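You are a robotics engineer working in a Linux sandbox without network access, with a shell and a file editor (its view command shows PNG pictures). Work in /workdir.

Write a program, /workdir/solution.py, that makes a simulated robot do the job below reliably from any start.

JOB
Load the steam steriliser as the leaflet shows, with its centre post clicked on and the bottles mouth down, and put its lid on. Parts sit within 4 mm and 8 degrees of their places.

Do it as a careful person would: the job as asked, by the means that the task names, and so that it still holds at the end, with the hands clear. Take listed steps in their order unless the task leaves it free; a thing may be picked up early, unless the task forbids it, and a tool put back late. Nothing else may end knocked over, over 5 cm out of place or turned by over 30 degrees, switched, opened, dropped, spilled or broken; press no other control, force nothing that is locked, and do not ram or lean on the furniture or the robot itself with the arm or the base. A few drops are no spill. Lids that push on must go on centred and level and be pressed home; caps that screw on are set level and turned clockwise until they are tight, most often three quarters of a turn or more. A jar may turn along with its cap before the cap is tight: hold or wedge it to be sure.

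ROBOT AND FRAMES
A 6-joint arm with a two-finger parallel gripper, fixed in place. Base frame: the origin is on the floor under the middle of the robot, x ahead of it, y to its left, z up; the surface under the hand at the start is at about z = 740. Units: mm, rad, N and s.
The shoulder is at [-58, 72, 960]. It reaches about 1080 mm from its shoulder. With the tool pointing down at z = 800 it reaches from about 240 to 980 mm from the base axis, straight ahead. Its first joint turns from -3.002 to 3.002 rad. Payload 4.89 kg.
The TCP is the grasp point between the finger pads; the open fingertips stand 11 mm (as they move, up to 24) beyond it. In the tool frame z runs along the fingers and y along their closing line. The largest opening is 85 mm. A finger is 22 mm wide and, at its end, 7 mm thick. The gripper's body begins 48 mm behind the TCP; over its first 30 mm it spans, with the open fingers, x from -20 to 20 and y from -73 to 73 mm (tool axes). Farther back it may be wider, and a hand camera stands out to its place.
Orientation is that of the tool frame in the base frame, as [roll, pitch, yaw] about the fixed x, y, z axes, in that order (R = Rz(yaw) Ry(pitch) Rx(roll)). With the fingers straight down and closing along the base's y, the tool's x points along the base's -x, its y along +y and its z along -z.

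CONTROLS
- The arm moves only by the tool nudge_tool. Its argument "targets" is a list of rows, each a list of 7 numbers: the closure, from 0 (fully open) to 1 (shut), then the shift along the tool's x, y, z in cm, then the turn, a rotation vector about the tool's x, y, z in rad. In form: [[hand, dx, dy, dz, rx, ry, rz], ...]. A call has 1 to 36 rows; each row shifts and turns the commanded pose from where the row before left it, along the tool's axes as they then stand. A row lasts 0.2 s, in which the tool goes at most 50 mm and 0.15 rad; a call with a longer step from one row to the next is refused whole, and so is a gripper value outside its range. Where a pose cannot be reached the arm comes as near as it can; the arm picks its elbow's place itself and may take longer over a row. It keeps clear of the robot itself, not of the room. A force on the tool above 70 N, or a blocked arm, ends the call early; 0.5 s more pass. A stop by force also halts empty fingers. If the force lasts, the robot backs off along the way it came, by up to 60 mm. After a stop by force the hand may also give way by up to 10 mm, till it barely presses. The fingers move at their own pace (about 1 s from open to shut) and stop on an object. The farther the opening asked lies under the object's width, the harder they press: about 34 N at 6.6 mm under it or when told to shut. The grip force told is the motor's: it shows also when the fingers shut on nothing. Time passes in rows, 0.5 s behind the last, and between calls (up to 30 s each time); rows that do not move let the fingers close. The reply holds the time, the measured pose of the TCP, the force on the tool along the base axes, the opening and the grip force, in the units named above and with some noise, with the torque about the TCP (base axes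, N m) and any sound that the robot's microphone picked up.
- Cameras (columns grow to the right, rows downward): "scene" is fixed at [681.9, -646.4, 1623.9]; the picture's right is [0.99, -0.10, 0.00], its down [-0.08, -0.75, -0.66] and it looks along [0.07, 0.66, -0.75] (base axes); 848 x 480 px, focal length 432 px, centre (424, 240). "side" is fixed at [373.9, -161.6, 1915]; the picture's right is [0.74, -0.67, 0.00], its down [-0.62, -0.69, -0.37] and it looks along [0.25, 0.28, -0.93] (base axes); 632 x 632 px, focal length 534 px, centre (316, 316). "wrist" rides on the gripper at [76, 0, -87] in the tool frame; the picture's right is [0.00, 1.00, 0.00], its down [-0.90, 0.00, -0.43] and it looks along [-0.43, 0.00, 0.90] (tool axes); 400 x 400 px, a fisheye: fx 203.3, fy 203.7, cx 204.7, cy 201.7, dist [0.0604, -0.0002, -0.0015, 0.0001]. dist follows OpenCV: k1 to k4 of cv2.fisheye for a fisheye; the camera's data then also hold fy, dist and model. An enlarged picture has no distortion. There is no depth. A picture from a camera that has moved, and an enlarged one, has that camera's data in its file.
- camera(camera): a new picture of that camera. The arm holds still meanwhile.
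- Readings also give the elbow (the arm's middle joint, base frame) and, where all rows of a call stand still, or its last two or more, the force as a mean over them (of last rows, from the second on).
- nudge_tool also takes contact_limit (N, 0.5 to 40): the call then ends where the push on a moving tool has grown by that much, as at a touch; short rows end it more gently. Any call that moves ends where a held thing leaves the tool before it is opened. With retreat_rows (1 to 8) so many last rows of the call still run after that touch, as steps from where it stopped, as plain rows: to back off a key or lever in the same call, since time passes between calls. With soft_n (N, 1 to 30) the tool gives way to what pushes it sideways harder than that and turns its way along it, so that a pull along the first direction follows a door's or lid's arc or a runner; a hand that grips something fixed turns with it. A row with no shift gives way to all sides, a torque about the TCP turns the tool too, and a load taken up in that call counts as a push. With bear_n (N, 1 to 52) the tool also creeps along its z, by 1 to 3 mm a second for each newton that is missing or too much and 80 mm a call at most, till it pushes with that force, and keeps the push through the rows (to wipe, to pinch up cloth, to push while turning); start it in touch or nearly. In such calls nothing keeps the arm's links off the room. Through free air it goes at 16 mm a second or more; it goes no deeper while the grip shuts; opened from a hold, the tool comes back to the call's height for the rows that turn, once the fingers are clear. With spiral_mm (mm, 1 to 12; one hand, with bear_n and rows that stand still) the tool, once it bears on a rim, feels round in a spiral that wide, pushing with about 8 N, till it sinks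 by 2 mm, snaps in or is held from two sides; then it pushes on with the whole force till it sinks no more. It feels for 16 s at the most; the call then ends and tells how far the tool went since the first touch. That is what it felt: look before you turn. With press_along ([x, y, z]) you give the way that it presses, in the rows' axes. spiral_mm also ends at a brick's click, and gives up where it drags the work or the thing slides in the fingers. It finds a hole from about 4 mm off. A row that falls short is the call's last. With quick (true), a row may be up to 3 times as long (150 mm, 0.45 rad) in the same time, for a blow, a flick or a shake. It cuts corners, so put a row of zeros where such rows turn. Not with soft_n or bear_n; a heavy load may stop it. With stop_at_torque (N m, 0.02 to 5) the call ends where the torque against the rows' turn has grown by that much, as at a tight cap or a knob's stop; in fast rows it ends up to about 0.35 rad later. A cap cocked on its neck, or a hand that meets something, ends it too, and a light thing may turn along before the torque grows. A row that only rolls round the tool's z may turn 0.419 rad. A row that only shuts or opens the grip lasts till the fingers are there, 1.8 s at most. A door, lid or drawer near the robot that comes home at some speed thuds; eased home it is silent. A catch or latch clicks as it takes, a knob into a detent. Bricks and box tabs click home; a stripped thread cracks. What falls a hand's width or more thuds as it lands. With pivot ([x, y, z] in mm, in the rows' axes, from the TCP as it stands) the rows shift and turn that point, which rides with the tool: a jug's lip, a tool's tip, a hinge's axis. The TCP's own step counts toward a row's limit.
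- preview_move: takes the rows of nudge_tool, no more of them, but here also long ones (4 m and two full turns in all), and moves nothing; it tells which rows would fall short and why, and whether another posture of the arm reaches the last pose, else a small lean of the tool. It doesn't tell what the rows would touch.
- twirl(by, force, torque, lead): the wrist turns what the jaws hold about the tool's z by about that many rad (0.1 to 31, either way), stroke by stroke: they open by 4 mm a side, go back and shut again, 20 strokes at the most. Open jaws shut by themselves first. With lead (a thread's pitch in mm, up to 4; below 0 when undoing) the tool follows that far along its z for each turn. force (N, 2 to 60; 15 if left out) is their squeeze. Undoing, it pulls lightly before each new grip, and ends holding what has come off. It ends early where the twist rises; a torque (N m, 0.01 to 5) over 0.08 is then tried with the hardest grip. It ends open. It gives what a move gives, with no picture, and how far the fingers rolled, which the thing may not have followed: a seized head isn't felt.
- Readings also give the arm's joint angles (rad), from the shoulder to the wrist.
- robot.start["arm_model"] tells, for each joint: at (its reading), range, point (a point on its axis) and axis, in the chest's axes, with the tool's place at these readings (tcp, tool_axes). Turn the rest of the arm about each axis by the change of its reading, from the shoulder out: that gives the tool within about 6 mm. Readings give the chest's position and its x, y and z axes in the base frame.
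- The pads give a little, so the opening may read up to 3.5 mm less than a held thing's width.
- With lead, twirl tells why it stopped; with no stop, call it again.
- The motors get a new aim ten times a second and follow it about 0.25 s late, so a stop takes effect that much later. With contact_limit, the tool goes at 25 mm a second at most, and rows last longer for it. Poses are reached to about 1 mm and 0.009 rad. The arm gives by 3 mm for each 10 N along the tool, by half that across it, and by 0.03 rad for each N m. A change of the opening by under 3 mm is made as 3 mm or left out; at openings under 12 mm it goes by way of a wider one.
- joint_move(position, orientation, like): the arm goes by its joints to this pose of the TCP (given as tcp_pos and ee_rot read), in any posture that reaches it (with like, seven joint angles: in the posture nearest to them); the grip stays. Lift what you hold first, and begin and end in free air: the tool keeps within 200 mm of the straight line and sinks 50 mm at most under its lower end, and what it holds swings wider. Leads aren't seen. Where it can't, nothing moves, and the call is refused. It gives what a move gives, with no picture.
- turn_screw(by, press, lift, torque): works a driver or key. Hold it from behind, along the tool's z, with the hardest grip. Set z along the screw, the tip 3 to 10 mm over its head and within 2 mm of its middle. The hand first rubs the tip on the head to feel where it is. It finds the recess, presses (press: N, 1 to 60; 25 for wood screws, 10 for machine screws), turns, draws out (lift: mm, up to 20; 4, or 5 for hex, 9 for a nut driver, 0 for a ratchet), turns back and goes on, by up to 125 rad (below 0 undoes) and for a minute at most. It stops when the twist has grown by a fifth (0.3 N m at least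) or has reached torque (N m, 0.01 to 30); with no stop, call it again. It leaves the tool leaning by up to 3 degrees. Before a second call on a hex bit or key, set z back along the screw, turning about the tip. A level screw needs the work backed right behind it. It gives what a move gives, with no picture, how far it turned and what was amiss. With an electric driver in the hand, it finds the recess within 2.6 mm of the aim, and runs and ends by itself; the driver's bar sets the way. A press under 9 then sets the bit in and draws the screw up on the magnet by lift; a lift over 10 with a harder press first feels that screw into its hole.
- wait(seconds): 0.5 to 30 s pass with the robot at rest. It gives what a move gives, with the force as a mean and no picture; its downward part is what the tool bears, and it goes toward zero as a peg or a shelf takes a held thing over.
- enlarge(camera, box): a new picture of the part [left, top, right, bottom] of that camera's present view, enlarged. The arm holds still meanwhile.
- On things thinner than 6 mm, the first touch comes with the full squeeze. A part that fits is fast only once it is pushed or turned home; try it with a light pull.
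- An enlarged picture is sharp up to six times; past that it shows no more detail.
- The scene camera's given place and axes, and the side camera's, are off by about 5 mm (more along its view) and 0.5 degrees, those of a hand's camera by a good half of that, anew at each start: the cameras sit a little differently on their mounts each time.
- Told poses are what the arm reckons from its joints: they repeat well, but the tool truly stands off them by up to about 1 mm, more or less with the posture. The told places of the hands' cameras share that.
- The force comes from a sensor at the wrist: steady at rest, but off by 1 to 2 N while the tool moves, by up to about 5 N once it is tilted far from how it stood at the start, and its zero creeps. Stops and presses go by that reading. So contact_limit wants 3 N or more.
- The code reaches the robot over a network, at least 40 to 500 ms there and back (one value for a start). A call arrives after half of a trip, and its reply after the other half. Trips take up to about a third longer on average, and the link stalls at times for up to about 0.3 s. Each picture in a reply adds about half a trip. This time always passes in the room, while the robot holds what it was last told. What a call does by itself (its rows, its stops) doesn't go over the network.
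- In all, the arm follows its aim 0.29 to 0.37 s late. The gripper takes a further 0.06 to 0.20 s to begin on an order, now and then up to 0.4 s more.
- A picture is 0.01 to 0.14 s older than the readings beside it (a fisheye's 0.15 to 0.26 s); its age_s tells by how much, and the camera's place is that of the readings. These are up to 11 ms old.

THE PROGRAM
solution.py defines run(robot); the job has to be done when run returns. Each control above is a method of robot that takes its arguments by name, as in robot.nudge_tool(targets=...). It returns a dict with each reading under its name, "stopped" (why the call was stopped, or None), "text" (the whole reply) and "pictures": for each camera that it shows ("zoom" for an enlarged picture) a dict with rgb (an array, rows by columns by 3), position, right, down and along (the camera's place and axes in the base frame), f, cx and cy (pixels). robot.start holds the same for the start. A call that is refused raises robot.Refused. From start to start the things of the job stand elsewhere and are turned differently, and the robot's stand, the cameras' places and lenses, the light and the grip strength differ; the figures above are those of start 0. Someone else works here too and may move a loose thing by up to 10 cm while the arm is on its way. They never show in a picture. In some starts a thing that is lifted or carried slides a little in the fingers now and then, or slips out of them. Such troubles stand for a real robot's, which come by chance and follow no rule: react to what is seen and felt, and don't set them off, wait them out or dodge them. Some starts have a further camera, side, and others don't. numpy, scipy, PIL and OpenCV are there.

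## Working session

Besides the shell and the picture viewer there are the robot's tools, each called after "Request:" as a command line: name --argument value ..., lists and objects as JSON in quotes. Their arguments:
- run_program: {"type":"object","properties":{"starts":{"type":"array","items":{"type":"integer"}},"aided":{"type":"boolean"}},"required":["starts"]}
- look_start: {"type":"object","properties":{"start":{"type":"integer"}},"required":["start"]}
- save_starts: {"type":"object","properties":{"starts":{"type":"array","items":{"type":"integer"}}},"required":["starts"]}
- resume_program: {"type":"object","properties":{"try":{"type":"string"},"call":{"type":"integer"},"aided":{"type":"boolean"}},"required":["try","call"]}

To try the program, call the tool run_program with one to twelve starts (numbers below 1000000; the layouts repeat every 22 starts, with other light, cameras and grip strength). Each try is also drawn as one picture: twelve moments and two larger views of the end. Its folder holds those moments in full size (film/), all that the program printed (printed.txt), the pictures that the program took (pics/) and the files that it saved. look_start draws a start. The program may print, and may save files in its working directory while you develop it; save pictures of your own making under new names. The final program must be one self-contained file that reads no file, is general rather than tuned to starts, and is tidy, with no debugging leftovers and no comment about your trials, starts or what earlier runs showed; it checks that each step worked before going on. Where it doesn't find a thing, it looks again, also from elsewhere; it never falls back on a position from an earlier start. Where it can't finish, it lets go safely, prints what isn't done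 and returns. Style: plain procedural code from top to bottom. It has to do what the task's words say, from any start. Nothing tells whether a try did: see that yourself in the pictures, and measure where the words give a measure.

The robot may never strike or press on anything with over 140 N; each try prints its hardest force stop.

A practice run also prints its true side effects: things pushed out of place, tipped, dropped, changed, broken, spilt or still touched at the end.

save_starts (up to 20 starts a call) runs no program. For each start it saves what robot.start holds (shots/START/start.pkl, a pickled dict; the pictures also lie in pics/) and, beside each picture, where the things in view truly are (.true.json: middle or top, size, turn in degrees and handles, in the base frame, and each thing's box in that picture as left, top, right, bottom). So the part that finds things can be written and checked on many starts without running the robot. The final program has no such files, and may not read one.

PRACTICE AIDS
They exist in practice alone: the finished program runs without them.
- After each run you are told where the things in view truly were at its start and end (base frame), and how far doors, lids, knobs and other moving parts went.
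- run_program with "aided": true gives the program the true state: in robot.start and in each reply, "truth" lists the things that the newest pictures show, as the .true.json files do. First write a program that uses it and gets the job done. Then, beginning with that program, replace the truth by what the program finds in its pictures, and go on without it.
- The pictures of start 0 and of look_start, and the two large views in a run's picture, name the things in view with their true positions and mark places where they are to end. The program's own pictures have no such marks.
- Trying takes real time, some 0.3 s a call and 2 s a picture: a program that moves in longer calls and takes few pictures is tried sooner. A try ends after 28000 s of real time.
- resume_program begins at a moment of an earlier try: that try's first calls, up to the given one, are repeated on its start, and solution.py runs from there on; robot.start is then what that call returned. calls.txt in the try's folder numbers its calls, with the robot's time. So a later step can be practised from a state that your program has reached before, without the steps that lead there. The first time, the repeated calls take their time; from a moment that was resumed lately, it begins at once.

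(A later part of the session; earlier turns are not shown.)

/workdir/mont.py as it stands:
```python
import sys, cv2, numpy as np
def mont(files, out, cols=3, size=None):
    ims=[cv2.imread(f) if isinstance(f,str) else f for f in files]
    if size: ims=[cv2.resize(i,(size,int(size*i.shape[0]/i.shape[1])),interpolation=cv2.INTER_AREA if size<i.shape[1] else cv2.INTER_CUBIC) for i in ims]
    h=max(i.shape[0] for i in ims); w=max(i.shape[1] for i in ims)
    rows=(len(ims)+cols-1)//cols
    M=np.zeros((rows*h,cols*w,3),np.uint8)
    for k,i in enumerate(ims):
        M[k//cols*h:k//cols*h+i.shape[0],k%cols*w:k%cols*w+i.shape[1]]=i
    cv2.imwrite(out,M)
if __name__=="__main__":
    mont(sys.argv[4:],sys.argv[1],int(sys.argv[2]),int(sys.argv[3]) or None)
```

View /workdir/runs/013_start14/film.png

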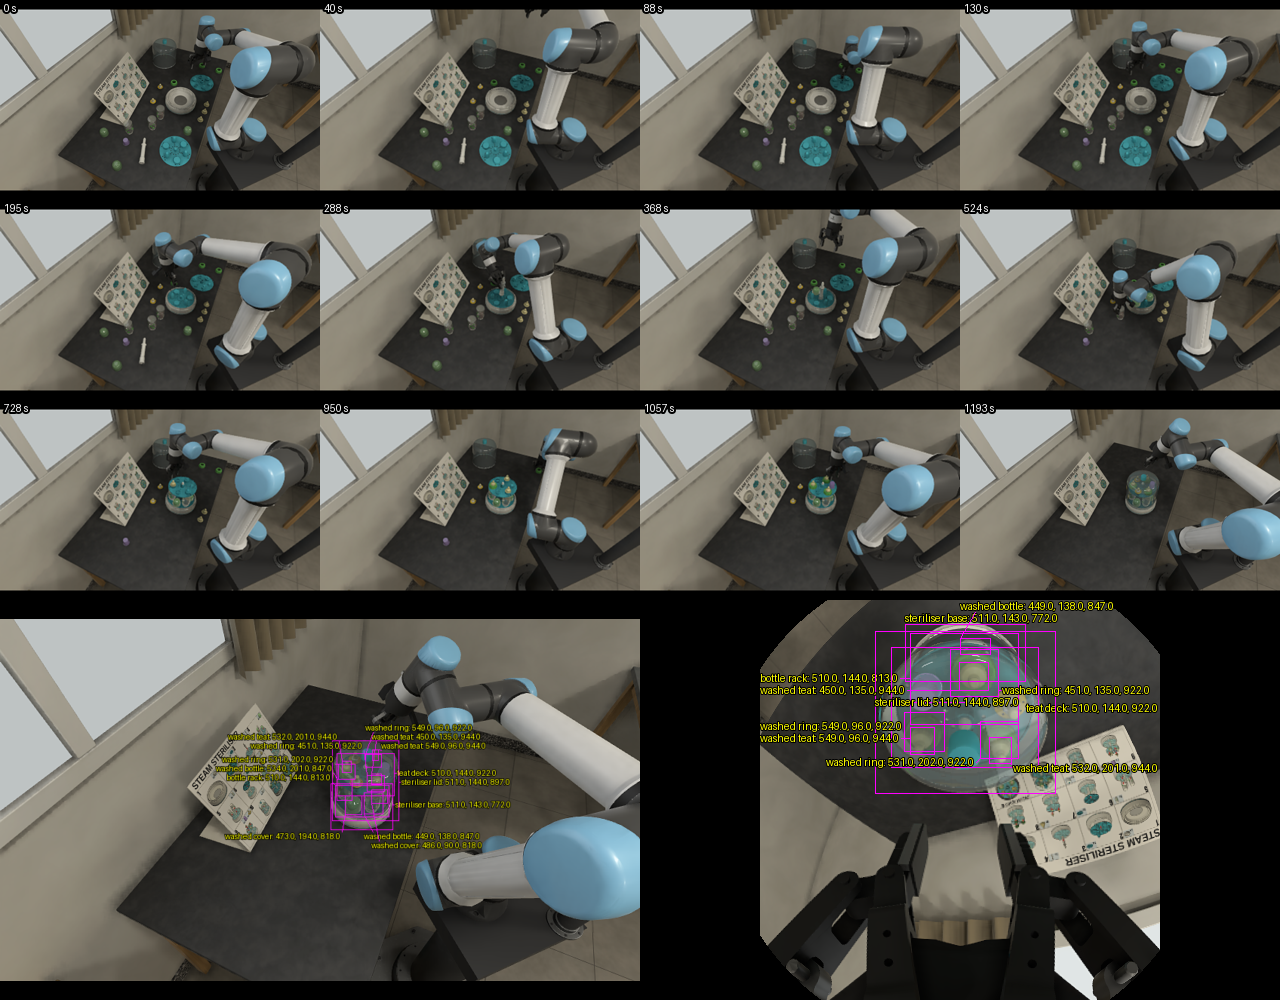

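Request:
run_program --starts '[2,5,6,11,12,13,15,16,17,18]' --aided true

```text
start 2: the program ran to its end; ended at 1216 s after 435 calls; force stops 0; side effects: none; picture: runs/014_start2/film.png
truly, at the start (base frame, mm): steriliser base middle [696.0, 234.0, 772.0], turned -45.0 degrees; bottle rack middle [388.0, 329.0, 763.0], turned -136.0 degrees; teat deck middle [792.0, -26.0, 756.0], turned -126.0 degrees; steriliser lid middle [1133.0, 131.0, 845.0], turned 29.0 degrees; washed bottle middle [677.0, 584.0, 793.0], turned 123.0 degrees; washed cover middle [213.0, 492.0, 764.0], turned 126.0 degrees; washed teat middle [493.0, 215.0, 758.0], turned 179.0 degrees; washed ring middle [836.0, -203.0, 750.0], turned -112.0 degrees; washed bottle middle [584.0, 616.0, 793.0], turned -177.0 degrees; washed cover middle [275.0, 576.0, 764.0], turned -109.0 degrees; washed teat middle [542.0, 166.0, 758.0], turned 154.0 degrees; washed ring middle [1009.0, -22.0, 750.0], turned 108.0 degrees; washed bottle middle [460.0, 688.0, 793.0], turned -143.0 degrees; washed cover middle [549.0, 443.0, 764.0], turned -115.0 degrees; washed teat middle [615.0, 50.0, 758.0], turned 65.0 degrees; washed ring middle [864.0, 181.0, 750.0], turned 143.0 degrees
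truly, at the end (base frame, mm): steriliser base middle [696.0, 234.0, 772.0], turned -45.0 degrees; bottle rack middle [694.0, 235.0, 813.0], turned -176.0 degrees; teat deck middle [695.0, 234.0, 922.0], turned -54.0 degrees; steriliser lid middle [697.0, 235.0, 897.0], turned 42.0 degrees; washed bottle middle [698.0, 174.0, 847.0], turned 125.0 degrees; washed cover middle [644.0, 200.0, 818.0], turned 88.0 degrees; washed teat middle [639.0, 260.0, 944.0], turned 179.0 degrees; washed ring middle [745.0, 271.0, 922.0], turned -75.0 degrees; washed bottle middle [638.0, 261.0, 847.0], turned 158.0 degrees; washed cover middle [748.0, 209.0, 818.0], turned -27.0 degrees; washed teat middle [744.0, 271.0, 944.0], turned 158.0 degrees; washed ring middle [701.0, 176.0, 922.0], turned -175.0 degrees; washed bottle middle [743.0, 269.0, 847.0], turned 179.0 degrees; washed cover middle [690.0, 296.0, 818.0], turned 119.0 degrees; washed teat middle [701.0, 175.0, 944.0], turned 77.0 degrees; washed ring middle [639.0, 260.0, 922.0], turned 102.0 degrees
the cover isn't where it was; trying again
the lid isn't where it was; trying again
The steriliser is loaded and its lid is on.
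cpu 70 t 1215.5

start 5: the program ran to its end; ended at 1081 s after 404 calls; force stops 0; side effects: none; picture: runs/014_start5/film.png
truly, at the start (base frame, mm): steriliser base middle [594.0, 170.0, 772.0], turned -45.0 degrees; bottle rack middle [342.0, 271.0, 763.0], turned -31.0 degrees; teat deck middle [742.0, -108.0, 756.0], turned 63.0 degrees; steriliser lid middle [1090.0, 47.0, 845.0], turned 55.0 degrees; washed bottle middle [584.0, 449.0, 793.0], turned 152.0 degrees; washed cover middle [214.0, 380.0, 764.0], turned -168.0 degrees; washed teat middle [433.0, 106.0, 758.0], turned 163.0 degrees; washed ring middle [825.0, -315.0, 750.0], turned -141.0 degrees; washed bottle middle [416.0, 468.0, 793.0], turned -169.0 degrees; washed cover middle [276.0, 513.0, 764.0], turned 28.0 degrees; washed teat middle [506.0, 38.0, 758.0], turned -83.0 degrees; washed ring middle [1010.0, -195.0, 750.0], turned 106.0 degrees; washed bottle middle [465.0, 624.0, 793.0], turned -126.0 degrees; washed cover middle [598.0, 574.0, 764.0], turned -90.0 degrees; washed teat middle [612.0, -17.0, 758.0], turned 139.0 degrees; washed ring middle [839.0, 93.0, 750.0], turned 101.0 degrees
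truly, at the end (base frame, mm): steriliser base middle [594.0, 170.0, 772.0], turned -45.0 degrees; bottle rack middle [593.0, 171.0, 813.0], turned -58.0 degrees; teat deck middle [593.0, 171.0, 922.0], turned -180.0 degrees; steriliser lid middle [594.0, 171.0, 897.0], turned 71.0 degrees; washed bottle middle [595.0, 109.0, 847.0], turned 153.0 degrees; washed cover middle [647.0, 142.0, 818.0], turned -88.0 degrees; washed teat middle [645.0, 202.0, 944.0], turned 162.0 degrees; washed ring middle [646.0, 203.0, 922.0], turned -102.0 degrees; washed bottle middle [538.0, 199.0, 847.0], turned 161.0 degrees; washed cover middle [591.0, 232.0, 818.0], turned -127.0 degrees; washed teat middle [594.0, 110.0, 944.0], turned -77.0 degrees; washed ring middle [540.0, 202.0, 922.0], turned 110.0 degrees; washed bottle middle [644.0, 203.0, 847.0], turned -164.0 degrees; washed cover middle [542.0, 137.0, 818.0], turned -105.0 degrees; washed teat middle [540.0, 201.0, 944.0], turned 158.0 degrees; washed ring middle [594.0, 110.0, 922.0], turned 178.0 degrees
The steriliser is loaded and its lid is on.
cpu 45 t 1081.2

start 6: the program ran to its end; ended at 1154 s after 384 calls; force stops 0; side effects: none; picture: runs/014_start6/film.png
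truly, at the start (base frame, mm): steriliser base middle [609.0, 55.0, 772.0], turned -51.0 degrees; bottle rack middle [377.0, 159.0, 763.0], turned -140.0 degrees; teat deck middle [756.0, -165.0, 756.0], turned -45.0 degrees; steriliser lid middle [1114.0, -65.0, 845.0], turned -159.0 degrees; washed bottle middle [602.0, 388.0, 793.0], turned 149.0 degrees; washed cover middle [184.0, 330.0, 764.0], turned 102.0 degrees; washed teat middle [443.0, -22.0, 758.0], turned -33.0 degrees; washed ring middle [999.0, -291.0, 750.0], turned -117.0 degrees; washed bottle middle [487.0, 378.0, 793.0], turned -174.0 degrees; washed cover middle [229.0, 242.0, 764.0], turned -17.0 degrees; washed teat middle [549.0, 283.0, 758.0], turned 100.0 degrees; washed ring middle [823.0, -345.0, 750.0], turned -156.0 degrees; washed bottle middle [531.0, 522.0, 793.0], turned -118.0 degrees; washed cover middle [375.0, 525.0, 764.0], turned 98.0 degrees; washed teat middle [524.0, -107.0, 758.0], turned 159.0 degrees; washed ring middle [749.0, 156.0, 750.0], turned 77.0 degrees
truly, at the end (base frame, mm): steriliser base middle [609.0, 55.0, 772.0], turned -51.0 degrees; bottle rack middle [610.0, 55.0, 813.0], turned -160.0 degrees; teat deck middle [610.0, 55.0, 922.0], turned -40.0 degrees; steriliser lid middle [609.0, 56.0, 897.0], turned -149.0 degrees; washed bottle middle [629.0, -1.0, 847.0], turned 91.0 degrees; washed cover middle [589.0, 112.0, 818.0], turned -81.0 degrees; washed teat middle [550.0, 66.0, 944.0], turned -21.0 degrees; washed ring middle [630.0, -2.0, 922.0], turned -154.0 degrees; washed bottle middle [549.0, 66.0, 847.0], turned 152.0 degrees; washed cover middle [571.0, 9.0, 818.0], turned 108.0 degrees; washed teat middle [649.0, 102.0, 944.0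], turned 85.0 degrees; washed ring middle [649.0, 102.0, 922.0], turned -91.0 degrees; washed bottle middle [648.0, 101.0, 847.0], turned -157.0 degrees; washed cover middle [669.0, 44.0, 818.0], turned -29.0 degrees; washed teat middle [630.0, -3.0, 944.0], turned 168.0 degrees; washed ring middle [550.0, 65.0, 922.0], turned 87.0 degrees
The steriliser is loaded and its lid is on.
cpu 44 t 1154.3

start 11: the program ran to its end; ended at 1183 s after 416 calls; force stops 0; side effects: none; picture: runs/014_start11/film.png
truly, at the start (base frame, mm): steriliser base middle [692.0, 103.0, 772.0], turned -45.0 degrees; bottle rack middle [450.0, 210.0, 763.0], turned -141.0 degrees; teat deck middle [788.0, -139.0, 756.0], turned -54.0 degrees; steriliser lid middle [1111.0, -15.0, 845.0], turned 92.0 degrees; washed bottle middle [517.0, 356.0, 793.0], turned 134.0 degrees; washed cover middle [298.0, 430.0, 764.0], turned -76.0 degrees; washed teat middle [575.0, -117.0, 758.0], turned -127.0 degrees; washed ring middle [860.0, -361.0, 750.0], turned -157.0 degrees; washed bottle middle [635.0, 502.0, 793.0], turned 145.0 degrees; washed cover middle [247.0, 257.0, 764.0], turned 15.0 degrees; washed teat middle [554.0, 20.0, 758.0], turned 82.0 degrees; washed ring middle [970.0, -208.0, 750.0], turned 112.0 degrees; washed bottle middle [469.0, 493.0, 793.0], turned -123.0 degrees; washed cover middle [609.0, 274.0, 764.0], turned 169.0 degrees; washed teat middle [615.0, -32.0, 758.0], turned -65.0 degrees; washed ring middle [745.0, 288.0, 750.0], turned 27.0 degrees
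truly, at the end (base frame, mm): steriliser base middle [692.0, 103.0, 772.0], turned -45.0 degrees; bottle rack middle [692.0, 102.0, 813.0], turned -155.0 degrees; teat deck middle [692.0, 101.0, 922.0], turned -37.0 degrees; steriliser lid middle [691.0, 103.0, 897.0], turned 103.0 degrees; washed bottle middle [717.0, 46.0, 847.0], turned 78.0 degrees; washed cover middle [753.0, 96.0, 818.0], turned 164.0 degrees; washed teat middle [729.0, 150.0, 944.0], turned -103.0 degrees; washed ring middle [632.0, 108.0, 922.0], turned -121.0 degrees; washed bottle middle [726.0, 151.0, 847.0], turned 117.0 degrees; washed cover middle [658.0, 52.0, 818.0], turned -87.0 degrees; washed teat middle [632.0, 109.0, 944.0], turned 81.0 degrees; washed ring middle [715.0, 46.0, 922.0], turned 84.0 degrees; washed bottle middle [630.0, 106.0, 847.0], turned -163.0 degrees; washed cover middle [666.0, 158.0, 818.0], turned 85.0 degrees; washed teat middle [716.0, 46.0, 944.0], turned -163.0 degrees; washed ring middle [728.0, 149.0, 922.0], turned 48.0 degrees
the rack slipped out of the fingers; trying again
the teat isn't where it was; trying again
The steriliser is loaded and its lid is on.
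cpu 48 t 1182.9

start 12: the program ran to its end; ended at 1050 s after 383 calls; force stops 0; side effects: none; picture: runs/014_start12/film.png
truly, at the start (base frame, mm): steriliser base middle [581.0, 147.0, 772.0], turned -45.0 degrees; bottle rack middle [347.0, 349.0, 763.0], turned -41.0 degrees; teat deck middle [660.0, -115.0, 756.0], turned -52.0 degrees; steriliser lid middle [1092.0, 56.0, 845.0], turned 127.0 degrees; washed bottle middle [620.0, 397.0, 793.0], turned 163.0 degrees; washed cover middle [218.0, 213.0, 764.0], turned -176.0 degrees; washed teat middle [417.0, 66.0, 758.0], turned 130.0 degrees; washed ring middle [848.0, 34.0, 750.0], turned -142.0 degrees; washed bottle middle [480.0, 491.0, 793.0], turned -161.0 degrees; washed cover middle [277.0, 611.0, 764.0], turned -109.0 degrees; washed teat middle [786.0, 85.0, 758.0], turned 64.0 degrees; washed ring middle [856.0, -96.0, 750.0], turned -45.0 degrees; washed bottle middle [479.0, 640.0, 793.0], turned -107.0 degrees; washed cover middle [572.0, 588.0, 764.0], turned -47.0 degrees; washed teat middle [479.0, -16.0, 758.0], turned -67.0 degrees; washed ring middle [757.0, 220.0, 750.0], turned 126.0 degrees
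truly, at the end (base frame, mm): steriliser base middle [581.0, 147.0, 772.0], turned -45.0 degrees; bottle rack middle [582.0, 146.0, 813.0], turned -76.0 degrees; teat deck middle [582.0, 145.0, 922.0], turned -74.0 degrees; steriliser lid middle [582.0, 146.0, 897.0], turned 139.0 degrees; washed bottle middle [564.0, 86.0, 847.0], turned 152.0 degrees; washed cover middle [598.0, 205.0, 818.0], turned 174.0 degrees; washed teat middle [566.0, 86.0, 944.0], turned 131.0 degrees; washed ring middle [538.0, 188.0, 922.0], turned 178.0 degrees; washed bottle middle [640.0, 160.0, 847.0], turned 165.0 degrees; washed cover middle [523.0, 131.0, 818.0], turned -163.0 degrees; washed teat middle [640.0, 162.0, 944.0], turned 75.0 degrees; washed ring middle [641.0, 162.0, 922.0], turned -21.0 degrees; washed bottle middle [539.0, 189.0, 847.0], turned -158.0 degrees; washed cover middle [624.0, 104.0, 818.0], turned 62.0 degrees; washed teat middle [538.0, 188.0, 944.0], turned -42.0 degrees; washed ring middle [566.0, 85.0, 922.0], turned -173.0 degrees
The steriliser is loaded and its lid is on.
cpu 42 t 1049.9

start 13: the program ran to its end; ended at 1843 s after 637 calls; force stops 0; side effects: none; picture: runs/014_start13/film.png
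truly, at the start (base frame, mm): steriliser base middle [693.0, 229.0, 772.0], turned -48.0 degrees; bottle rack middle [398.0, 322.0, 763.0], turned -122.0 degrees; teat deck middle [832.0, -25.0, 756.0], turned -47.0 degrees; steriliser lid middle [1075.0, 85.0, 845.0], turned 159.0 degrees; washed bottle middle [488.0, 486.0, 793.0], turned 117.0 degrees; washed cover middle [289.0, 444.0, 764.0], turned -94.0 degrees; washed teat middle [544.0, 118.0, 758.0], turned 131.0 degrees; washed ring middle [956.0, -216.0, 750.0], turned -88.0 degrees; washed bottle middle [562.0, 605.0, 793.0], turned -155.0 degrees; washed cover middle [182.0, 518.0, 764.0], turned 14.0 degrees; washed teat middle [642.0, -48.0, 758.0], turned 19.0 degrees; washed ring middle [1001.0, -111.0, 750.0], turned 170.0 degrees; washed bottle middle [486.0, 658.0, 793.0], turned -150.0 degrees; washed cover middle [311.0, 542.0, 764.0], turned -48.0 degrees; washed teat middle [592.0, 48.0, 758.0], turned 177.0 degrees; washed ring middle [872.0, 153.0, 750.0], turned -33.0 degrees
truly, at the end (base frame, mm): steriliser base middle [693.0, 229.0, 772.0], turned -48.0 degrees; bottle rack middle [692.0, 229.0, 813.0], turned -145.0 degrees; teat deck middle [832.0, -25.0, 756.0], turned -47.0 degrees; steriliser lid middle [1075.0, 85.0, 845.0], turned 159.0 degrees; washed bottle middle [488.0, 486.0, 793.0], turned 117.0 degrees; washed cover middle [381.0, 286.0, 764.0], turned -105.0 degrees; washed teat middle [544.0, 118.0, 758.0], turned 131.0 degrees; washed ring middle [956.0, -216.0, 750.0], turned -88.0 degrees; washed bottle middle [562.0, 605.0, 793.0], turned -155.0 degrees; washed cover middle [753.0, 235.0, 818.0], turned -81.0 degrees; washed teat middle [642.0, -48.0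, 758.0], turned 19.0 degrees; washed ring middle [1001.0, -111.0, 750.0], turned 170.0 degrees; washed bottle middle [486.0, 658.0, 793.0], turned -150.0 degrees; washed cover middle [423.0, 366.0, 764.0], turned -58.0 degrees; washed teat middle [592.0, 48.0, 758.0], turned 177.0 degrees; washed ring middle [872.0, 153.0, 750.0], turned -33.0 degrees
ver isn't where it was; trying again
the cover doesn't go down onto its place; trying again
the cover isn't where it was; trying again
the cover doesn't go down onto its place; trying again
the cover isn't where it was; trying again
Giving up: the cover can't be found. Not done: cover, cover, bottle, bottle, bottle, deck, teat, teat, teat, ring, ring, ring, cup, soother, soother, 
cpu 247 t 1842.5

start 15: the program ran to its end; ended at 1634 s after 603 calls; force stops 0; side effects: none; picture: runs/014_start15/film.png
truly, at the start (base frame, mm): steriliser base middle [594.0, 170.0, 772.0], turned -45.0 degrees; bottle rack middle [361.0, 283.0, 763.0], turned -35.0 degrees; teat deck middle [677.0, -98.0, 756.0], turned -26.0 degrees; steriliser lid middle [986.0, -18.0, 845.0], turned 135.0 degrees; washed bottle middle [530.0, 460.0, 793.0], turned 135.0 degrees; washed cover middle [163.0, 431.0, 764.0], turned -93.0 degrees; washed teat middle [414.0, 57.0, 758.0], turned -53.0 degrees; washed ring middle [788.0, -307.0, 750.0], turned -137.0 degrees; washed bottle middle [468.0, 522.0, 793.0], turned -175.0 degrees; washed cover middle [264.0, 541.0, 764.0], turned -134.0 degrees; washed teat middle [231.0, 210.0, 758.0], turned 128.0 degrees; washed ring middle [913.0, -226.0, 750.0], turned 158.0 degrees; washed bottle middle [406.0, 584.0, 793.0], turned -125.0 degrees; washed cover middle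 [305.0, 454.0, 764.0], turned -168.0 degrees; washed teat middle [544.0, -4.0, 758.0], turned 1.0 degrees; washed ring middle [772.0, 223.0, 750.0], turned 163.0 degrees
truly, at the end (base frame, mm): steriliser base middle [594.0, 170.0, 772.0], turned -45.0 degrees; bottle rack middle [595.0, 170.0, 813.0], turned -61.0 degrees; teat deck middle [595.0, 170.0, 922.0], turned 60.0 degrees; steriliser lid middle [986.0, -18.0, 845.0], turned 135.0 degrees; washed bottle middle [648.0, 199.0, 847.0], turned 113.0 degrees; washed cover middle [542.0, 142.0, 818.0], turned -145.0 degrees; washed teat middle [595.0, 108.0, 944.0], turned -50.0 degrees; washed ring middle [542.0, 202.0, 922.0], turned -140.0 degrees; washed bottle middle [594.0, 108.0, 847.0], turned 152.0 degrees; washed cover middle [648.0, 138.0, 818.0], turned -54.0 degrees; washed teat middle [647.0, 199.0, 944.0], turned 103.0 degrees; washed ring middle [595.0, 108.0, 922.0], turned -117.0 degrees; washed bottle middle [542.0, 201.0, 847.0], turned 177.0 degrees; washed cover middle [596.0, 231.0, 818.0], turned 41.0 degrees; washed teat middle [542.0, 201.0, 944.0], turned 26.0 degrees; washed ring middle [645.0, 199.0, 931.0], turned -171.0 degrees
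the post doesn't go down onto its place; trying again
Giving up: the ring can't be got onto its place. Not done: ring, cup, soother, soother, lid
cpu 52 t 1634.5

start 16: the program ran to its end; ended at 1123 s after 415 calls; force stops 0; side effects: none; picture: runs/014_start16/film.png
truly, at the start (base frame, mm): steriliser base middle [589.0, 155.0, 772.0], turned -42.0 degrees; bottle rack middle [345.0, 282.0, 763.0], turned -44.0 degrees; teat deck middle [680.0, -79.0, 756.0], turned 49.0 degrees; steriliser lid middle [1101.0, 59.0, 845.0], turned 101.0 degrees; washed bottle middle [435.0, 410.0, 793.0], turned 115.0 degrees; washed cover middle [206.0, 410.0, 764.0], turned 146.0 degrees; washed teat middle [523.0, 387.0, 758.0], turned 6.0 degrees; washed ring middle [904.0, -281.0, 750.0], turned 13.0 degrees; washed bottle middle [468.0, 516.0, 793.0], turned -152.0 degrees; washed cover middle [287.0, 486.0, 764.0], turned -43.0 degrees; washed teat middle [469.0, 30.0, 758.0], turned -88.0 degrees; washed ring middle [878.0, -106.0, 750.0], turned -120.0 degrees; washed bottle middle [407.0, 579.0, 793.0], turned -125.0 degrees; washed cover middle [378.0, 474.0, 764.0], turned 137.0 degrees; washed teat middle [409.0, 116.0, 758.0], turned 45.0 degrees; washed ring middle [726.0, 262.0, 750.0], turned 133.0 degrees
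truly, at the end (base frame, mm): steriliser base middle [589.0, 155.0, 772.0], turned -42.0 degrees; bottle rack middle [591.0, 156.0, 813.0], turned -73.0 degrees; teat deck middle [591.0, 156.0, 922.0], turned 49.0 degrees; steriliser lid middle [588.0, 155.0, 897.0], turned 115.0 degrees; washed bottle middle [648.0, 173.0, 847.0], turned 84.0 degrees; washed cover middle [604.0, 215.0, 818.0], turned -23.0 degrees; washed teat middle [649.0, 176.0, 944.0], turned -19.0 degrees; washed ring middle [580.0, 97.0, 922.0], turned 95.0 degrees; washed bottle middle [546.0, 197.0, 847.0], turned 148.0 degrees; washed cover middle [635.0, 114.0, 818.0], turned 32.0 degrees; washed teat middle [544.0, 196.0, 944.0], turned -68.0 degrees; washed ring middle [545.0, 196.0, 922.0], turned -143.0 degrees; washed bottle middle [576.0, 96.0, 847.0], turned -159.0 degrees; washed cover middle [532.0, 137.0, 818.0], turned 141.0 degrees; washed teat middle [579.0, 96.0, 944.0], turned 36.0 degrees; washed ring middle [648.0, 176.0, 922.0], turned 128.0 degrees
The steriliser is loaded and its lid is on.
cpu 68 t 1123.2

start 17: the program ran to its end; ended at 397 s after 145 calls; force stops 0; side effects: none; picture: runs/014_start17/film.png
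truly, at the start (base frame, mm): steriliser base middle [626.0, 239.0, 772.0], turned -43.0 degrees; bottle rack middle [353.0, 344.0, 763.0], turned -47.0 degrees; teat deck middle [788.0, -166.0, 756.0], turned -56.0 degrees; steriliser lid middle [1056.0, 164.0, 845.0], turned -24.0 degrees; washed bottle middle [588.0, 510.0, 793.0], turned 126.0 degrees; washed cover middle [149.0, 422.0, 764.0], turned 93.0 degrees; washed teat middle [552.0, 92.0, 758.0], turned 127.0 degrees; washed ring middle [831.0, 62.0, 750.0], turned 84.0 degrees; washed bottle middle [523.0, 590.0, 793.0], turned -167.0 degrees; washed cover middle [209.0, 520.0, 764.0], turned 29.0 degrees; washed teat middle [597.0, 17.0, 758.0], turned 135.0 degrees; washed ring middle [957.0, -2.0, 750.0], turned 36.0 degrees; washed bottle middle [509.0, 709.0, 793.0], turned -138.0 degrees; washed cover middle [365.0, 596.0, 764.0], turned 124.0 degrees; washed teat middle [432.0, 117.0, 758.0], turned 150.0 degrees; washed ring middle [704.0, -30.0, 750.0], turned -53.0 degrees
truly, at the end (base frame, mm): steriliser base middle [626.0, 239.0, 772.0], turned -43.0 degrees; bottle rack middle [626.0, 241.0, 813.0], turned -73.0 degrees; teat deck middle [788.0, -166.0, 756.0], turned -56.0 degrees; steriliser lid middle [1056.0, 164.0, 845.0], turned -24.0 degrees; washed bottle middle [588.0, 510.0, 793.0], turned 126.0 degrees; washed cover middle [149.0, 422.0, 764.0], turned 93.0 degrees; washed teat middle [552.0, 92.0, 758.0], turned 127.0 degrees; washed ring middle [831.0, 62.0, 750.0], turned 84.0 degrees; washed bottle middle [523.0, 590.0, 793.0], turned -167.0 degrees; washed cover middle [640.0, 301.0, 818.0], turned -145.0 degrees; washed teat middle [597.0, 17.0, 758.0], turned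 135.0 degrees; washed ring middle [957.0, -2.0, 750.0], turned 36.0 degrees; washed bottle middle [509.0, 709.0, 793.0], turned -138.0 degrees; washed cover middle [670.0, 199.0, 818.0], turned -161.0 degrees; washed teat middle [432.0, 117.0, 758.0], turned 150.0 degrees; washed ring middle [704.0, -30.0, 750.0], turned -53.0 degrees
ying again
the hand fell short; trying again
the hand fell short; trying again
the hand fell short; trying again
the hand fell short; trying again
the hand fell short; trying again
the hand fell short; trying again
Giving up: the cover can't be got onto its place. Not done: cover, bottle, bottle, bottle, deck, teat, teat, teat, ring, ring, ring, cup, soother, soo
the hand fell short
cpu 27 t 396.6

start 18: the program ran to its end; ended at 1390 s after 461 calls; force stops 0; side effects: none; picture: runs/014_start18/film.png
truly, at the start (base frame, mm): steriliser base middle [785.0, 206.0, 772.0], turned 136.0 degrees; bottle rack middle [427.0, 215.0, 763.0], turned 32.0 degrees; teat deck middle [826.0, -103.0, 756.0], turned -44.0 degrees; steriliser lid middle [1120.0, 2.0, 845.0], turned -45.0 degrees; washed bottle middle [659.0, 434.0, 793.0], turned 137.0 degrees; washed cover middle [240.0, 334.0, 764.0], turned 31.0 degrees; washed teat middle [556.0, 64.0, 758.0], turned -20.0 degrees; washed ring middle [957.0, -310.0, 750.0], turned -134.0 degrees; washed bottle middle [504.0, 404.0, 793.0], turned 156.0 degrees; washed cover middle [286.0, 513.0, 764.0], turned -25.0 degrees; washed teat middle [579.0, -3.0, 758.0], turned -42.0 degrees; washed ring middle [1007.0, -180.0, 750.0], turned -107.0 degrees; washed bottle middle [660.0, 572.0, 793.0], turned -164.0 degrees; washed cover middle [340.0, 382.0,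 764.0], turned -63.0 degrees; washed teat middle [723.0, 16.0, 758.0], turned 116.0 degrees; washed ring middle [928.0, 124.0, 750.0], turned 133.0 degrees
truly, at the end (base frame, mm): steriliser base middle [785.0, 206.0, 772.0], turned 136.0 degrees; bottle rack middle [786.0, 205.0, 813.0], turned 32.0 degrees; teat deck middle [826.0, -103.0, 756.0], turned -44.0 degrees; steriliser lid middle [1120.0, 2.0, 845.0], turned -45.0 degrees; washed bottle middle [659.0, 434.0, 793.0], turned 137.0 degrees; washed cover middle [453.0, 258.0, 764.0], turned 2.0 degrees; washed teat middle [556.0, 64.0, 758.0], turned -20.0 degrees; washed ring middle [957.0, -310.0, 750.0], turned -134.0 degrees; washed bottle middle [504.0, 404.0, 793.0], turned 156.0 degrees; washed cover middle [402.0, 171.0, 764.0], turned -65.0 degrees; washed teat middle [579.0, -3.0, 758.0], turned -42.0 degrees; washed ring middle [1007.0, -180.0, 750.0], turned -107.0 degrees; washed bottle middle [660.0, 572.0, 793.0], turned -164.0 degrees; washed cover middle [819.0, 153.0, 818.0], turned 18.0 degrees; washed teat middle [723.0, 16.0, 758.0], turned 116.0 degrees; washed ring middle [928.0, 124.0, 750.0], turned 133.0 degrees
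the cover doesn't go down onto its place; trying again
the cover doesn't go down onto its place; trying again
the cover isn't where it was; trying again
Giving up: the cover can't be found. Not done: cover, cover, bottle, bottle, bottle, deck, teat, teat, teat, ring, ring, ring, cup, soother, soother, 
cpu 202 t 1390.3
```

```bash
cd /workdir && echo 13; grep -v "truth-err\|press " runs/014_start13/log.txt | cut -c1-130 | sed -n '12,62p'; echo; echo 18;  grep -v "truth-err\|press " runs/014_start18/log.txt | cut -c1-130 | sed -n '12,50p'
```

```text
13
  short [ 0.22 -0.01 -0.3   0.    0.    0.  ]
  NOTE 198.5 heard: snap
cover 30 direct 1.4 [ 1.34 -0.15  0.    0.  ] 204.7
  sight cover [1.1 0.8 0. ] 0.78 1.0
  gripped cover True 49.2 15.7 [0.2 0.4 0.8]
  carrier (array([-0.2, -0.1,  0. ]), np.float64(-0.001), 20)
  short [-0.04  0.46  6.2  -0.   -0.    0.  ]
  sight cover [-1.5 -2.   0. ] 0.61 1.0
  placed cover 6.2 [-1.6 -1.5  0. ]
   refit cover [ 0.5  0.8 -2.6] 0.6 1.0
   refit ring [ 0.5 -0.3  0. ] 0.96 1.0
cover 30 direct 1.4 [ 1.14 -0.15  0.    0.  ] 276.2
  sight cover [0.9 1.1 0. ] 0.84 1.0
  gripped cover True 49.2 15.8 [ 0.3 -0.1 -0.3]
  carrier (array([-1.1,  0.1,  0. ]), np.float64(0.002), 18)
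miss [ 0.614 -0.076  2.7   -0.002  0.002  0.006]
miss [ 0.514  0.324  1.8   -0.003 -0.001  0.006]
miss [ 0.314  0.024  2.8    0.004 -0.     0.002]
  short [ 0.21 -0.18 28.6   0.   -0.   -0.01]
miss [-1.386 -0.176 -1.3   -0.004 -0.001 -0.007]
the cover doesn't go down onto its place; trying again
  aside 0.2 [422.88 278.55 769.2    0.65  -0.15   0.  ] 0
cover 30 direct 1.2 [ 0.65 -0.15  0.    0.  ] 340.8
  sight cover [3.6 4.3 0. ] 0.33 1.0
the cover isn't where it was; trying again
   fit cover [425. 277. 764.] 0 0 0.45 [1, 1, 1]
cover 30 direct 1.2 [ 1.1  -0.15  0.    0.  ] 531.3
  sight cover [0.5 0.7 0. ] 0.99 1.0
  gripped cover True 49.2 14.9 [-0.2 -0.3  0.9]
  carrier (array([ 0.2, -0. ,  0. ]), np.float64(-0.002), 18)
miss [-0.154 -0.007  2.8    0.    -0.004  0.002]
miss [ 0.246 -0.007  1.8    0.     0.002 -0.004]
miss [ 0.346 -0.207  1.3   -0.     0.003  0.007]
  short [ 0.55  0.19 28.6   0.    0.01  0.  ]
miss [-0.054 -0.607 -2.3    0.001 -0.004 -0.007]
the cover doesn't go down onto its place; trying again
  aside 0.1 [372.61 278.35 770.4    0.73  -0.15   0.  ] 0
cover 30 direct 1.2 [ 0.73 -0.15  0.    0.  ] 594.1
  sight cover [7.9 7.1 0. ] 0.39 1.0
the cover isn't where it was; trying again
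   fit cover [376. 281. 772.] 21 1 0.62 [1, 1, 1]
   fit cover [335. 240. 764.] 0 0 0.69 [1, 1, 1]
   fit cover [375. 286. 767.] 91 0 0.42 [1, 1, 1]
   fit cover [344. 234. 767.] 91 0 0.33 [1, 1, 1]
found cover [335. 240. 764.] 0 0
   fit cover [376. 282. 772.] 26 -1 0.66 [1, 1, 1]
   fit cover [363. 295. 766.] 114 0 0.22 [1, 1, 1]
   fit cover [382. 285. 766.] 114 0 0.22 [1, 1, 1]
found cover [376. 282. 772.] 26 -1
cover 30 direct 1.2 [ 0.72 -0.15  0.    0.  ] 625.0
  sight cover [-1.2 -0.4  0. ] 0.45 1.0

18
  carrier (array([ 0.3, -0.8,  0. ]), np.float64(0.003), 19)
  short [ 0.14  0.71  0.72  0.    0.   -0.  ]
  NOTE 278.2 heard: snap
miss [ 0.486 -0.572 -1.252 -0.001 -0.009  0.003]
cover 30 direct 0.5 [0.93 0.15 0.   0.  ] 286.1
  sight cover [0.3 4.  0. ] 0.95 1.0
  gripped cover True 49.7 14.0 [0.2 0.1 0.5]
  carrier (array([-0.2,  0.5,  0. ]), np.float64(-0.004), 8)
  short [ 0.09 -0.49  5.3   0.   -0.    0.  ]
  sight cover [ 0.8 -1.   0. ] 0.8 1.0
  placed cover 5.3 [ 0.9 -1.6  0. ]
   refit cover [ 1.3 -0.1 -3.1] 0.68 1.0
   refit ring [-2.4  0.9  0. ] 0.98 1.0
cover 30 direct 0.6 [1.16 0.15 0.   0.  ] 357.7
  sight cover [0.2 2.4 0. ] 0.94 1.0
  gripped cover True 49.7 14.0 [-0.3 -0.4  0.5]
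  carrier (array([ 0.1, -0.3,  0. ]), np.float64(-0.0), 6)
miss [-0.179 -0.187  2.7    0.002 -0.002 -0.004]
miss [0.321 0.513 1.8   0.002 0.    0.004]
  short [ 0.62  0.01 28.    0.    0.    0.  ]
miss [-0.479  0.413 -1.4    0.002 -0.002 -0.004]
the cover doesn't go down onto its place; trying again
  aside 0.1 [401.79 171.51 770.     0.47   0.15   0.  ] 0
cover 30 direct 0.6 [1.07 0.15 0.   0.  ] 424.6
  sight cover [-0.3  1.7  0. ] 0.98 1.0
  gripped cover True 49.1 12.6 [ 0.5 -0.   0.8]
  carrier (array([-0.3,  0.1,  0. ]), np.float64(0.0), 6)
miss [-0.118  0.142  2.403 -0.001 -0.002 -0.004]
miss [ 0.282  0.342  1.703 -0.    -0.003  0.001]
miss [ 0.082 -0.558  1.303  0.004  0.004 -0.002]
  short [ 0.38 -0.26 28.1   0.    0.   -0.  ]
miss [-0.718 -0.058 -1.397  0.003 -0.003  0.006]
the cover doesn't go down onto its place; trying again
  aside 0.5 [452.43 258.4  770.3    0.58   0.15   0.  ] 0
cover 30 direct 0.6 [0.46 0.15 0.   0.  ] 483.6
  sight cover [-0.2  1.2  0. ] 0.37 1.0
the cover isn't where it was; trying again
   refit cover [-1.3 -1.2  0. ] 0.45 1.0
   fit cover [452. 256. 766.] 114 0 0.44 [1, 1, 1]
```

```bash
cd /workdir && echo 17; grep -v "truth-err\|press " runs/014_start17/log.txt | cut -c1-200 | sed -n '22,44p'; tail -12 runs/014_start17/calls.txt | cut -c1-250
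```

```text
17
cover 150 direct 0.6 [1.29 0.15 0.   0.  ] 267.1
  sight cover [-1.5  2.5  0. ] 0.99 1.0
  gripped cover True 49.1 14.8 [-0.2 -0.4  0.4]
  carrier (array([-0.2, -0.4,  0. ]), np.float64(0.001), 8)
  short [-0.52 -0.45  6.    0.   -0.01  0.  ]
  sight cover [0.3 0.5 0. ] 0.97 1.0
  placed cover 6.0 [-0.1  0.2  0. ]
   refit cover [ 0.3  0.2 -2.2] 0.98 1.0
   refit soother [ 0.9 -0.2  0. ] 1.0 1.0
cover 270 direct 0.5 [1.36 0.15 0.   0.  ] 344.5
  NOTE 355.4 out of reach, approached as far as the arm can: row 35 (row 35: the arm would meet the robot's body; short by 15.0 mm and 0.035 rad)
  NOTE 356.4 out of reach, approached as far as the arm can: row 1 (row 1: the arm would meet the robot's body; short by 9.0 mm and 0.017 rad)
short: [ 162.9   419.2  1095.1     1.25    0.15    0.  ] [148.16 411.7  833.72   1.36   0.15   0.  ]
the hand fell short; trying again
cover 270 direct 0.5 [1.36 0.15 0.   0.  ] 356.4
  NOTE 359.9 out of reach, approached as far as the arm can: row 3 (row 3: the arm would meet the robot's body; short by 13.0 mm and 0.035 rad)
short: [ 162.9   419.2  1095.1     1.25    0.15    0.  ] [148.16 411.7  833.72   1.36   0.15   0.  ]
the hand fell short; trying again
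cover 270 direct 0.5 [1.36 0.15 0.   0.  ] 359.9
  NOTE 363.5 out of reach, approached as far as the arm can: row 3 (row 3: the arm would meet the robot's body; short by 13.0 mm and 0.035 rad)
short: [ 162.9   419.2  1095.1     1.25    0.15    0.  ] [148.16 411.7  833.72   1.36   0.15   0.  ]
the hand fell short; trying again
cover 270 direct 0.5 [1.36 0.15 0.   0.  ] 363.5
134 377.7 s nudge_tool
135 379.8 s nudge_tool
136 381.2 s nudge_tool
137 383.2 s nudge_tool
138 384.7 s nudge_tool
139 386.9 s nudge_tool
140 388.4 s nudge_tool
141 390.5 s nudge_tool
142 391.9 s nudge_tool
143 394.2 s nudge_tool
144 395.6 s nudge_tool
145 396.6 s nudge_tool
```

```bash
cd /workdir && echo 15; grep -v "press " runs/014_start15/log.txt | cut -c1-130 | sed -n '10,32p'; grep -v "press " runs/014_start15/log.txt | grep -n "^ring" | head -20; grep -v "press " runs/014_start15/log.txt | tail -42 | head -30 | cut -c1-130
```

```text
15
  truth-err rack [-0.1 -0.4  0. ] [187.0, 187.0, 46.0]
post None direct 0.0 [-0.07 -0.75  0.    0.  ] 160.6
  sight post [ 0.5 -0.9  0. ] 0.78 1.0
  gripped post True 21.6 27.0 [-0.   0.1  0.4]
  carrier (array([-0.4,  1.5,  0. ]), np.float64(-0.0), 24)
  short [ 0.91  0.06 25.43 -0.    0.    0.  ]
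miss [ 0.212  0.16  -1.574  0.    -0.002  0.001]
the post doesn't go down onto its place; trying again
  aside 0.4 [362.68 283.82 768.37   0.75  -0.75   0.  ] 90
post None direct 0.0 [ 0.76 -0.75  0.    0.  ] 219.4
  sight post [-1.6 -0.2  0. ] 0.9 1.0
  gripped post True 21.2 26.9 [-0.4 -0.  -0.9]
  carrier (array([0.1, 0.2, 0. ]), np.float64(-0.001), 23)
  short [-0.92 -1.15 11.89 -0.   -0.   -0.  ]
  NOTE 264.7 heard: snap
miss [ 1.337  1.242 -0.67   0.    -0.006  0.004]
cover 30 direct 0.5 [1.07 0.15 0.   0.  ] 272.4
  sight cover [-3.4 -2.   0. ] 0.9 1.0
  truth-err cover [ 1.  -0.2 -0.2] [54.0, 54.0, 47.0]
  gripped cover True 49.6 12.1 [0.2 0.1 0.8]
  carrier (array([-0.4, -1.6,  0. ]), np.float64(-0.001), 8)
  short [-0.11 -0.54 -0.2   0.    0.    0.  ]
  sight cover [0.8 0.7 0. ] 0.73 1.0
118:ring 90 direct 0.0 [-0.4  0.   0.   0. ] 771.3
127:ring 210 direct 0.5 [-0.26  0.15  0.    0.  ] 820.0
136:ring 330 direct 0.5 [-0.22 -0.15  0.    0.  ] 864.7
147:ring 330 direct 0.0 [0.33 0.   0.   0.  ] 930.3
158:ring 330 direct 0.0 [0.33 0.   0.   0.  ] 996.6
169:ring 330 direct 0.0 [0.33 0.   0.   0.  ] 1062.8
180:ring 330 direct 0.0 [0.33 0.   0.   0.  ] 1129.0
191:ring 330 direct 0.0 [0.33 0.   0.   0.  ] 1195.5
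202:ring 330 direct 0.0 [0.33 0.   0.   0.  ] 1261.8
213:ring 330 direct 0.0 [0.33 0.   0.   0.  ] 1327.7
224:ring 330 direct 0.0 [0.33 0.   0.   0.  ] 1393.8
235:ring 330 direct 0.0 [0.33 0.   0.   0.  ] 1459.9
246:ring 330 direct 0.0 [0.33 0.   0.   0.  ] 1526.0
257:ring 330 direct 0.0 [0.33 0.   0.   0.  ] 1592.2
  truth-err ring [ 2.5  0.5 -1.3] [53.0, 53.0, 20.0]
  gripped ring True 52.8 26.9 [-0.4 -0.3  1.1]
  carrier (array([-0.3, -0.1,  0. ]), np.float64(0.0), 23)
  short [ 0.28  0.02  7.91 -0.    0.   -0.  ]
  sight ring [5.6 2.  0. ] 0.79 1.0
  placed ring 7.9 [5.9 2.  0. ]
  truth-err ring [  8.3   2.2 -11. ] [53.0, 53.0, 20.0]
   refit ring [-5.4 -2.4  8.8] 0.81 1.0
   refit soother [0.2 0.1 0. ] 0.84 1.0
ring 330 direct 0.0 [0.33 0.   0.   0.  ] 1459.9
  sight ring [0.1 0.7 0. ] 0.69 1.0
  truth-err ring [ 2.9  0.5 -2.2] [53.0, 53.0, 20.0]
  gripped ring True 52.8 26.7 [-0.2 -0.7 -0. ]
  carrier (array([0.3, 0.1, 0. ]), np.float64(0.003), 22)
  short [-0.02 -0.04  7.75  0.    0.    0.  ]
  sight ring [3.9 2.9 0. ] 0.55 1.0
  placed ring 7.8 [3.9 2.9 0. ]
  truth-err ring [  6.4   3.4 -10. ] [53.0, 53.0, 20.0]
   refit ring [-3.8 -3.5  8.7] 0.84 1.0
   refit soother [-0.  -0.2  0. ] 0.85 1.0
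ring 330 direct 0.0 [0.33 0.   0.   0.  ] 1526.0
  sight ring [1.  0.8 0. ] 0.7 1.0
  truth-err ring [ 3.6  0.6 -1.3] [53.0, 53.0, 20.0]
  gripped ring True 52.8 26.9 [-0.2 -0.3  0.4]
  carrier (array([-0.3,  0. ,  0. ]), np.float64(0.004), 24)
  short [0.14 0.15 7.26 0.   0.   0.  ]
  sight ring [5.3 1.6 0. ] 0.79 1.0
  placed ring 7.3 [5.5 1.8 0. ]
  truth-err ring [  7.6   2.5 -11. ] [53.0, 53.0, 20.0]
   refit ring [-5.3 -2.4  9. ] 0.83 1.0
```

```bash
cd /workdir && python3 kv.py runs/014_start13 sight:cover 4 300 ":12" && echo ok
```

```text
ok
```

View /workdir/tmp/s.png

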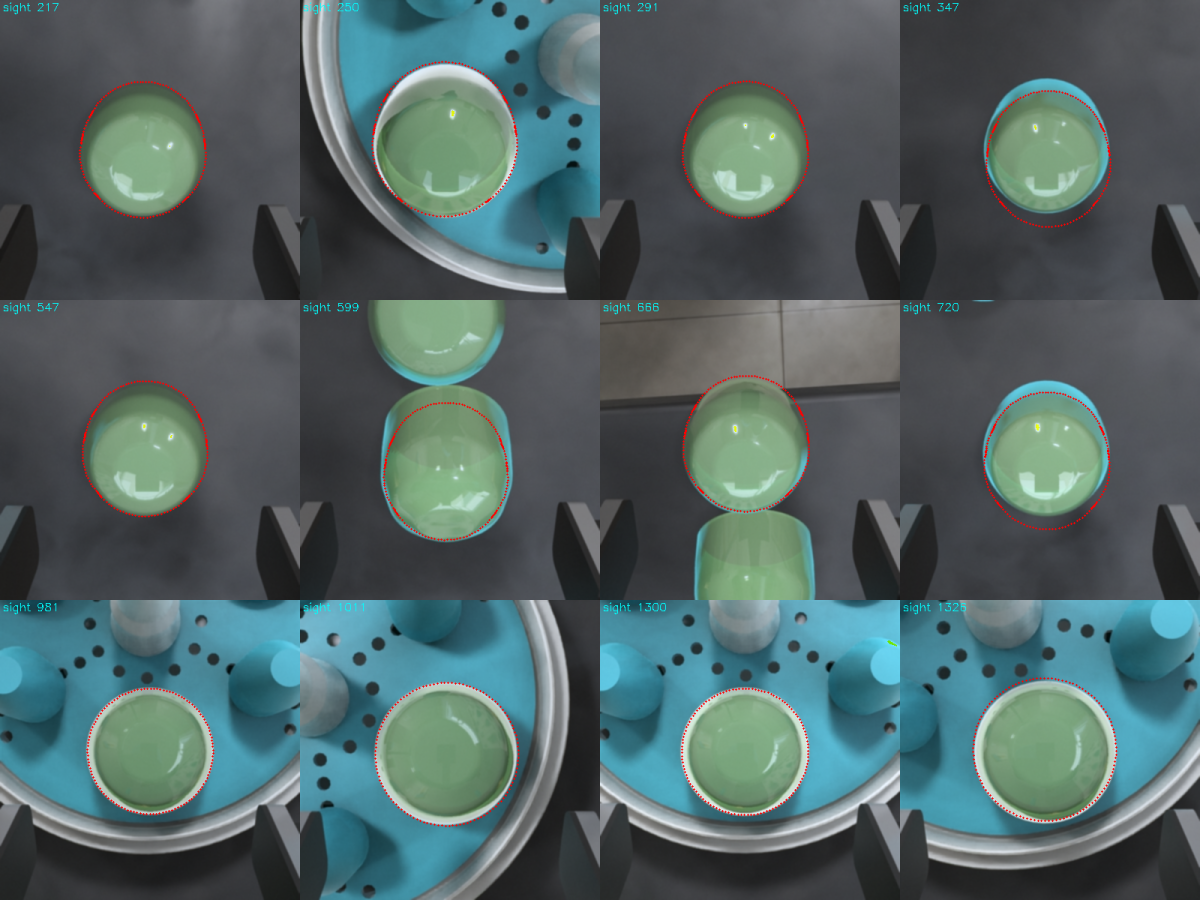

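```bash
cd /workdir && grep -v "press " runs/014_start15/log.txt | sed -n '92,157p' | cut -c1-110 | grep -v "refit soo\|refit cup"
```

```text
  sight teat [1.1 0.4 0. ] 1.0 1.0
  placed teat 7.7 [0.5 0.9 0. ]
  truth-err teat [ 1.4 -0.1 -1.6] [38.0, 38.0, 36.0]
   refit teat [-0.7 -1.2  1.5] 0.96 1.0
teat 210 direct 0.0 [0.17 0.   0.   0.  ] 631.8
  sight teat [-0. -2.  0.] 0.98 1.0
  truth-err teat [ 0.3  0.2 -0.1] [38.0, 38.0, 36.0]
  gripped teat True 23.2 7.7 [-0.1  0.5 -0.1]
  carrier (array([1.4, 1. , 0. ]), np.float64(-0.006), 23)
  short [ 0.86 -0.48  7.7   0.   -0.   -0.  ]
  sight teat [0.1 0.6 0. ] 1.0 1.0
  placed teat 7.7 [0.9 0.1 0. ]
  truth-err teat [ 1.1 -0.4 -1.6] [38.0, 38.0, 36.0]
   refit teat [-0.5 -0.6  1.1] 0.96 1.0
teat 330 direct 0.5 [ 0.88 -0.15  0.    0.  ] 699.1
  sight teat [-3.5 -2.2  0. ] 1.0 1.0
  truth-err teat [ 0.8 -0.1 -0.1] [38.0, 38.0, 36.0]
  gripped teat True 22.8 6.7 [-0.   0.   0.5]
  carrier (array([-1.8,  0.6,  0. ]), np.float64(0.007), 25)
  short [ 0.36 -0.27  7.2   0.    0.   -0.  ]
  sight teat [0.8 0.2 0. ] 1.0 1.0
  placed teat 7.2 [ 1.2 -0.1  0. ]
  truth-err teat [ 1.2  0.4 -1.6] [38.0, 38.0, 36.0]
   refit teat [-0.4 -0.9  1.1] 0.99 1.0
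   refit ring [-0.  -3.8  0. ] 0.74 1.0
ring 90 direct 0.0 [-0.4  0.   0.   0. ] 771.3
  sight ring [-1.2  0.8  0. ] 1.0 1.0
  truth-err ring [ 0.2 -0.1  0. ] [53.0, 53.0, 20.0]
  gripped ring True 52.8 27.2 [-0.2  0.2  0.8]
  carrier (array([-0.2, -1.8,  0. ]), np.float64(-0.007), 12)
  short [ 0.86  0.67  0.2   0.    0.   -0.  ]
  sight ring [ 0.7 -0.2  0. ] 0.97 1.0
  placed ring 0.2 [1.6 0.4 0. ]
  truth-err ring [ 1.1 -0.5 -2. ] [53.0, 53.0, 20.0]
ring 210 direct 0.5 [-0.26  0.15  0.    0.  ] 820.0
  sight ring [2.9 0.9 0. ] 1.0 1.0
  truth-err ring [0.2 0.1 0. ] [53.0, 53.0, 20.0]
  gripped ring True 52.4 27.0 [-0.4 -0.5 -0.5]
  carrier (array([1.5, 0.7, 0. ]), np.float64(-0.003), 14)
  short [ 1.19 -0.34  0.3   0.01  0.    0.  ]
  sight ring [0.2 0.3 0. ] 0.92 1.0
  placed ring 0.3 [ 1.3 -0.   0. ]
  truth-err ring [ 0.8  0.9 -2. ] [53.0, 53.0, 20.0]
ring 330 direct 0.5 [-0.22 -0.15  0.    0.  ] 864.7
  sight ring [0.4 3.2 0. ] 0.91 1.0
  truth-err ring [0.9 0.3 0. ] [53.0, 53.0, 20.0]
  gripped ring True 52.8 27.2 [-0.1  0.1 -0.3]
  carrier (array([-1. ,  1.3,  0. ]), np.float64(0.008), 23)
  short [-0.75  0.48 10.4   0.    0.   -0.  ]
  sight ring [1.8 1.1 0. ] 0.65 1.0
  placed ring 10.4 [1.1 1.5 0. ]
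  truth-err ring [  3.5   1.  -11. ] [53.0, 53.0, 20.0]
   refit ring [-1.8 -1.9  8.9] 0.84 1.0
ring 330 direct 0.0 [0.33 0.   0.   0.  ] 930.3
  sight ring [0.4 0.6 0. ] 0.69 1.0
  truth-err ring [ 2.1 -0.2 -2.1] [53.0, 53.0, 20.0]
  gripped ring True 52.8 27.0 [-0.3 -0.2  0.6]
  carrier (array([-0.7, -0.1,  0. ]), np.float64(0.003), 23)
  short [ 0.84  0.35  7.06 -0.   -0.    0.  ]
  sight ring [5.  1.4 0. ] 0.79 1.0
  placed ring 7.1 [5.8 1.8 0. ]
  truth-err ring [  7.4   2.2 -11. ] [53.0, 53.0, 20.0]
   refit ring [-5.6 -2.1  8.7] 0.83 1.0
```

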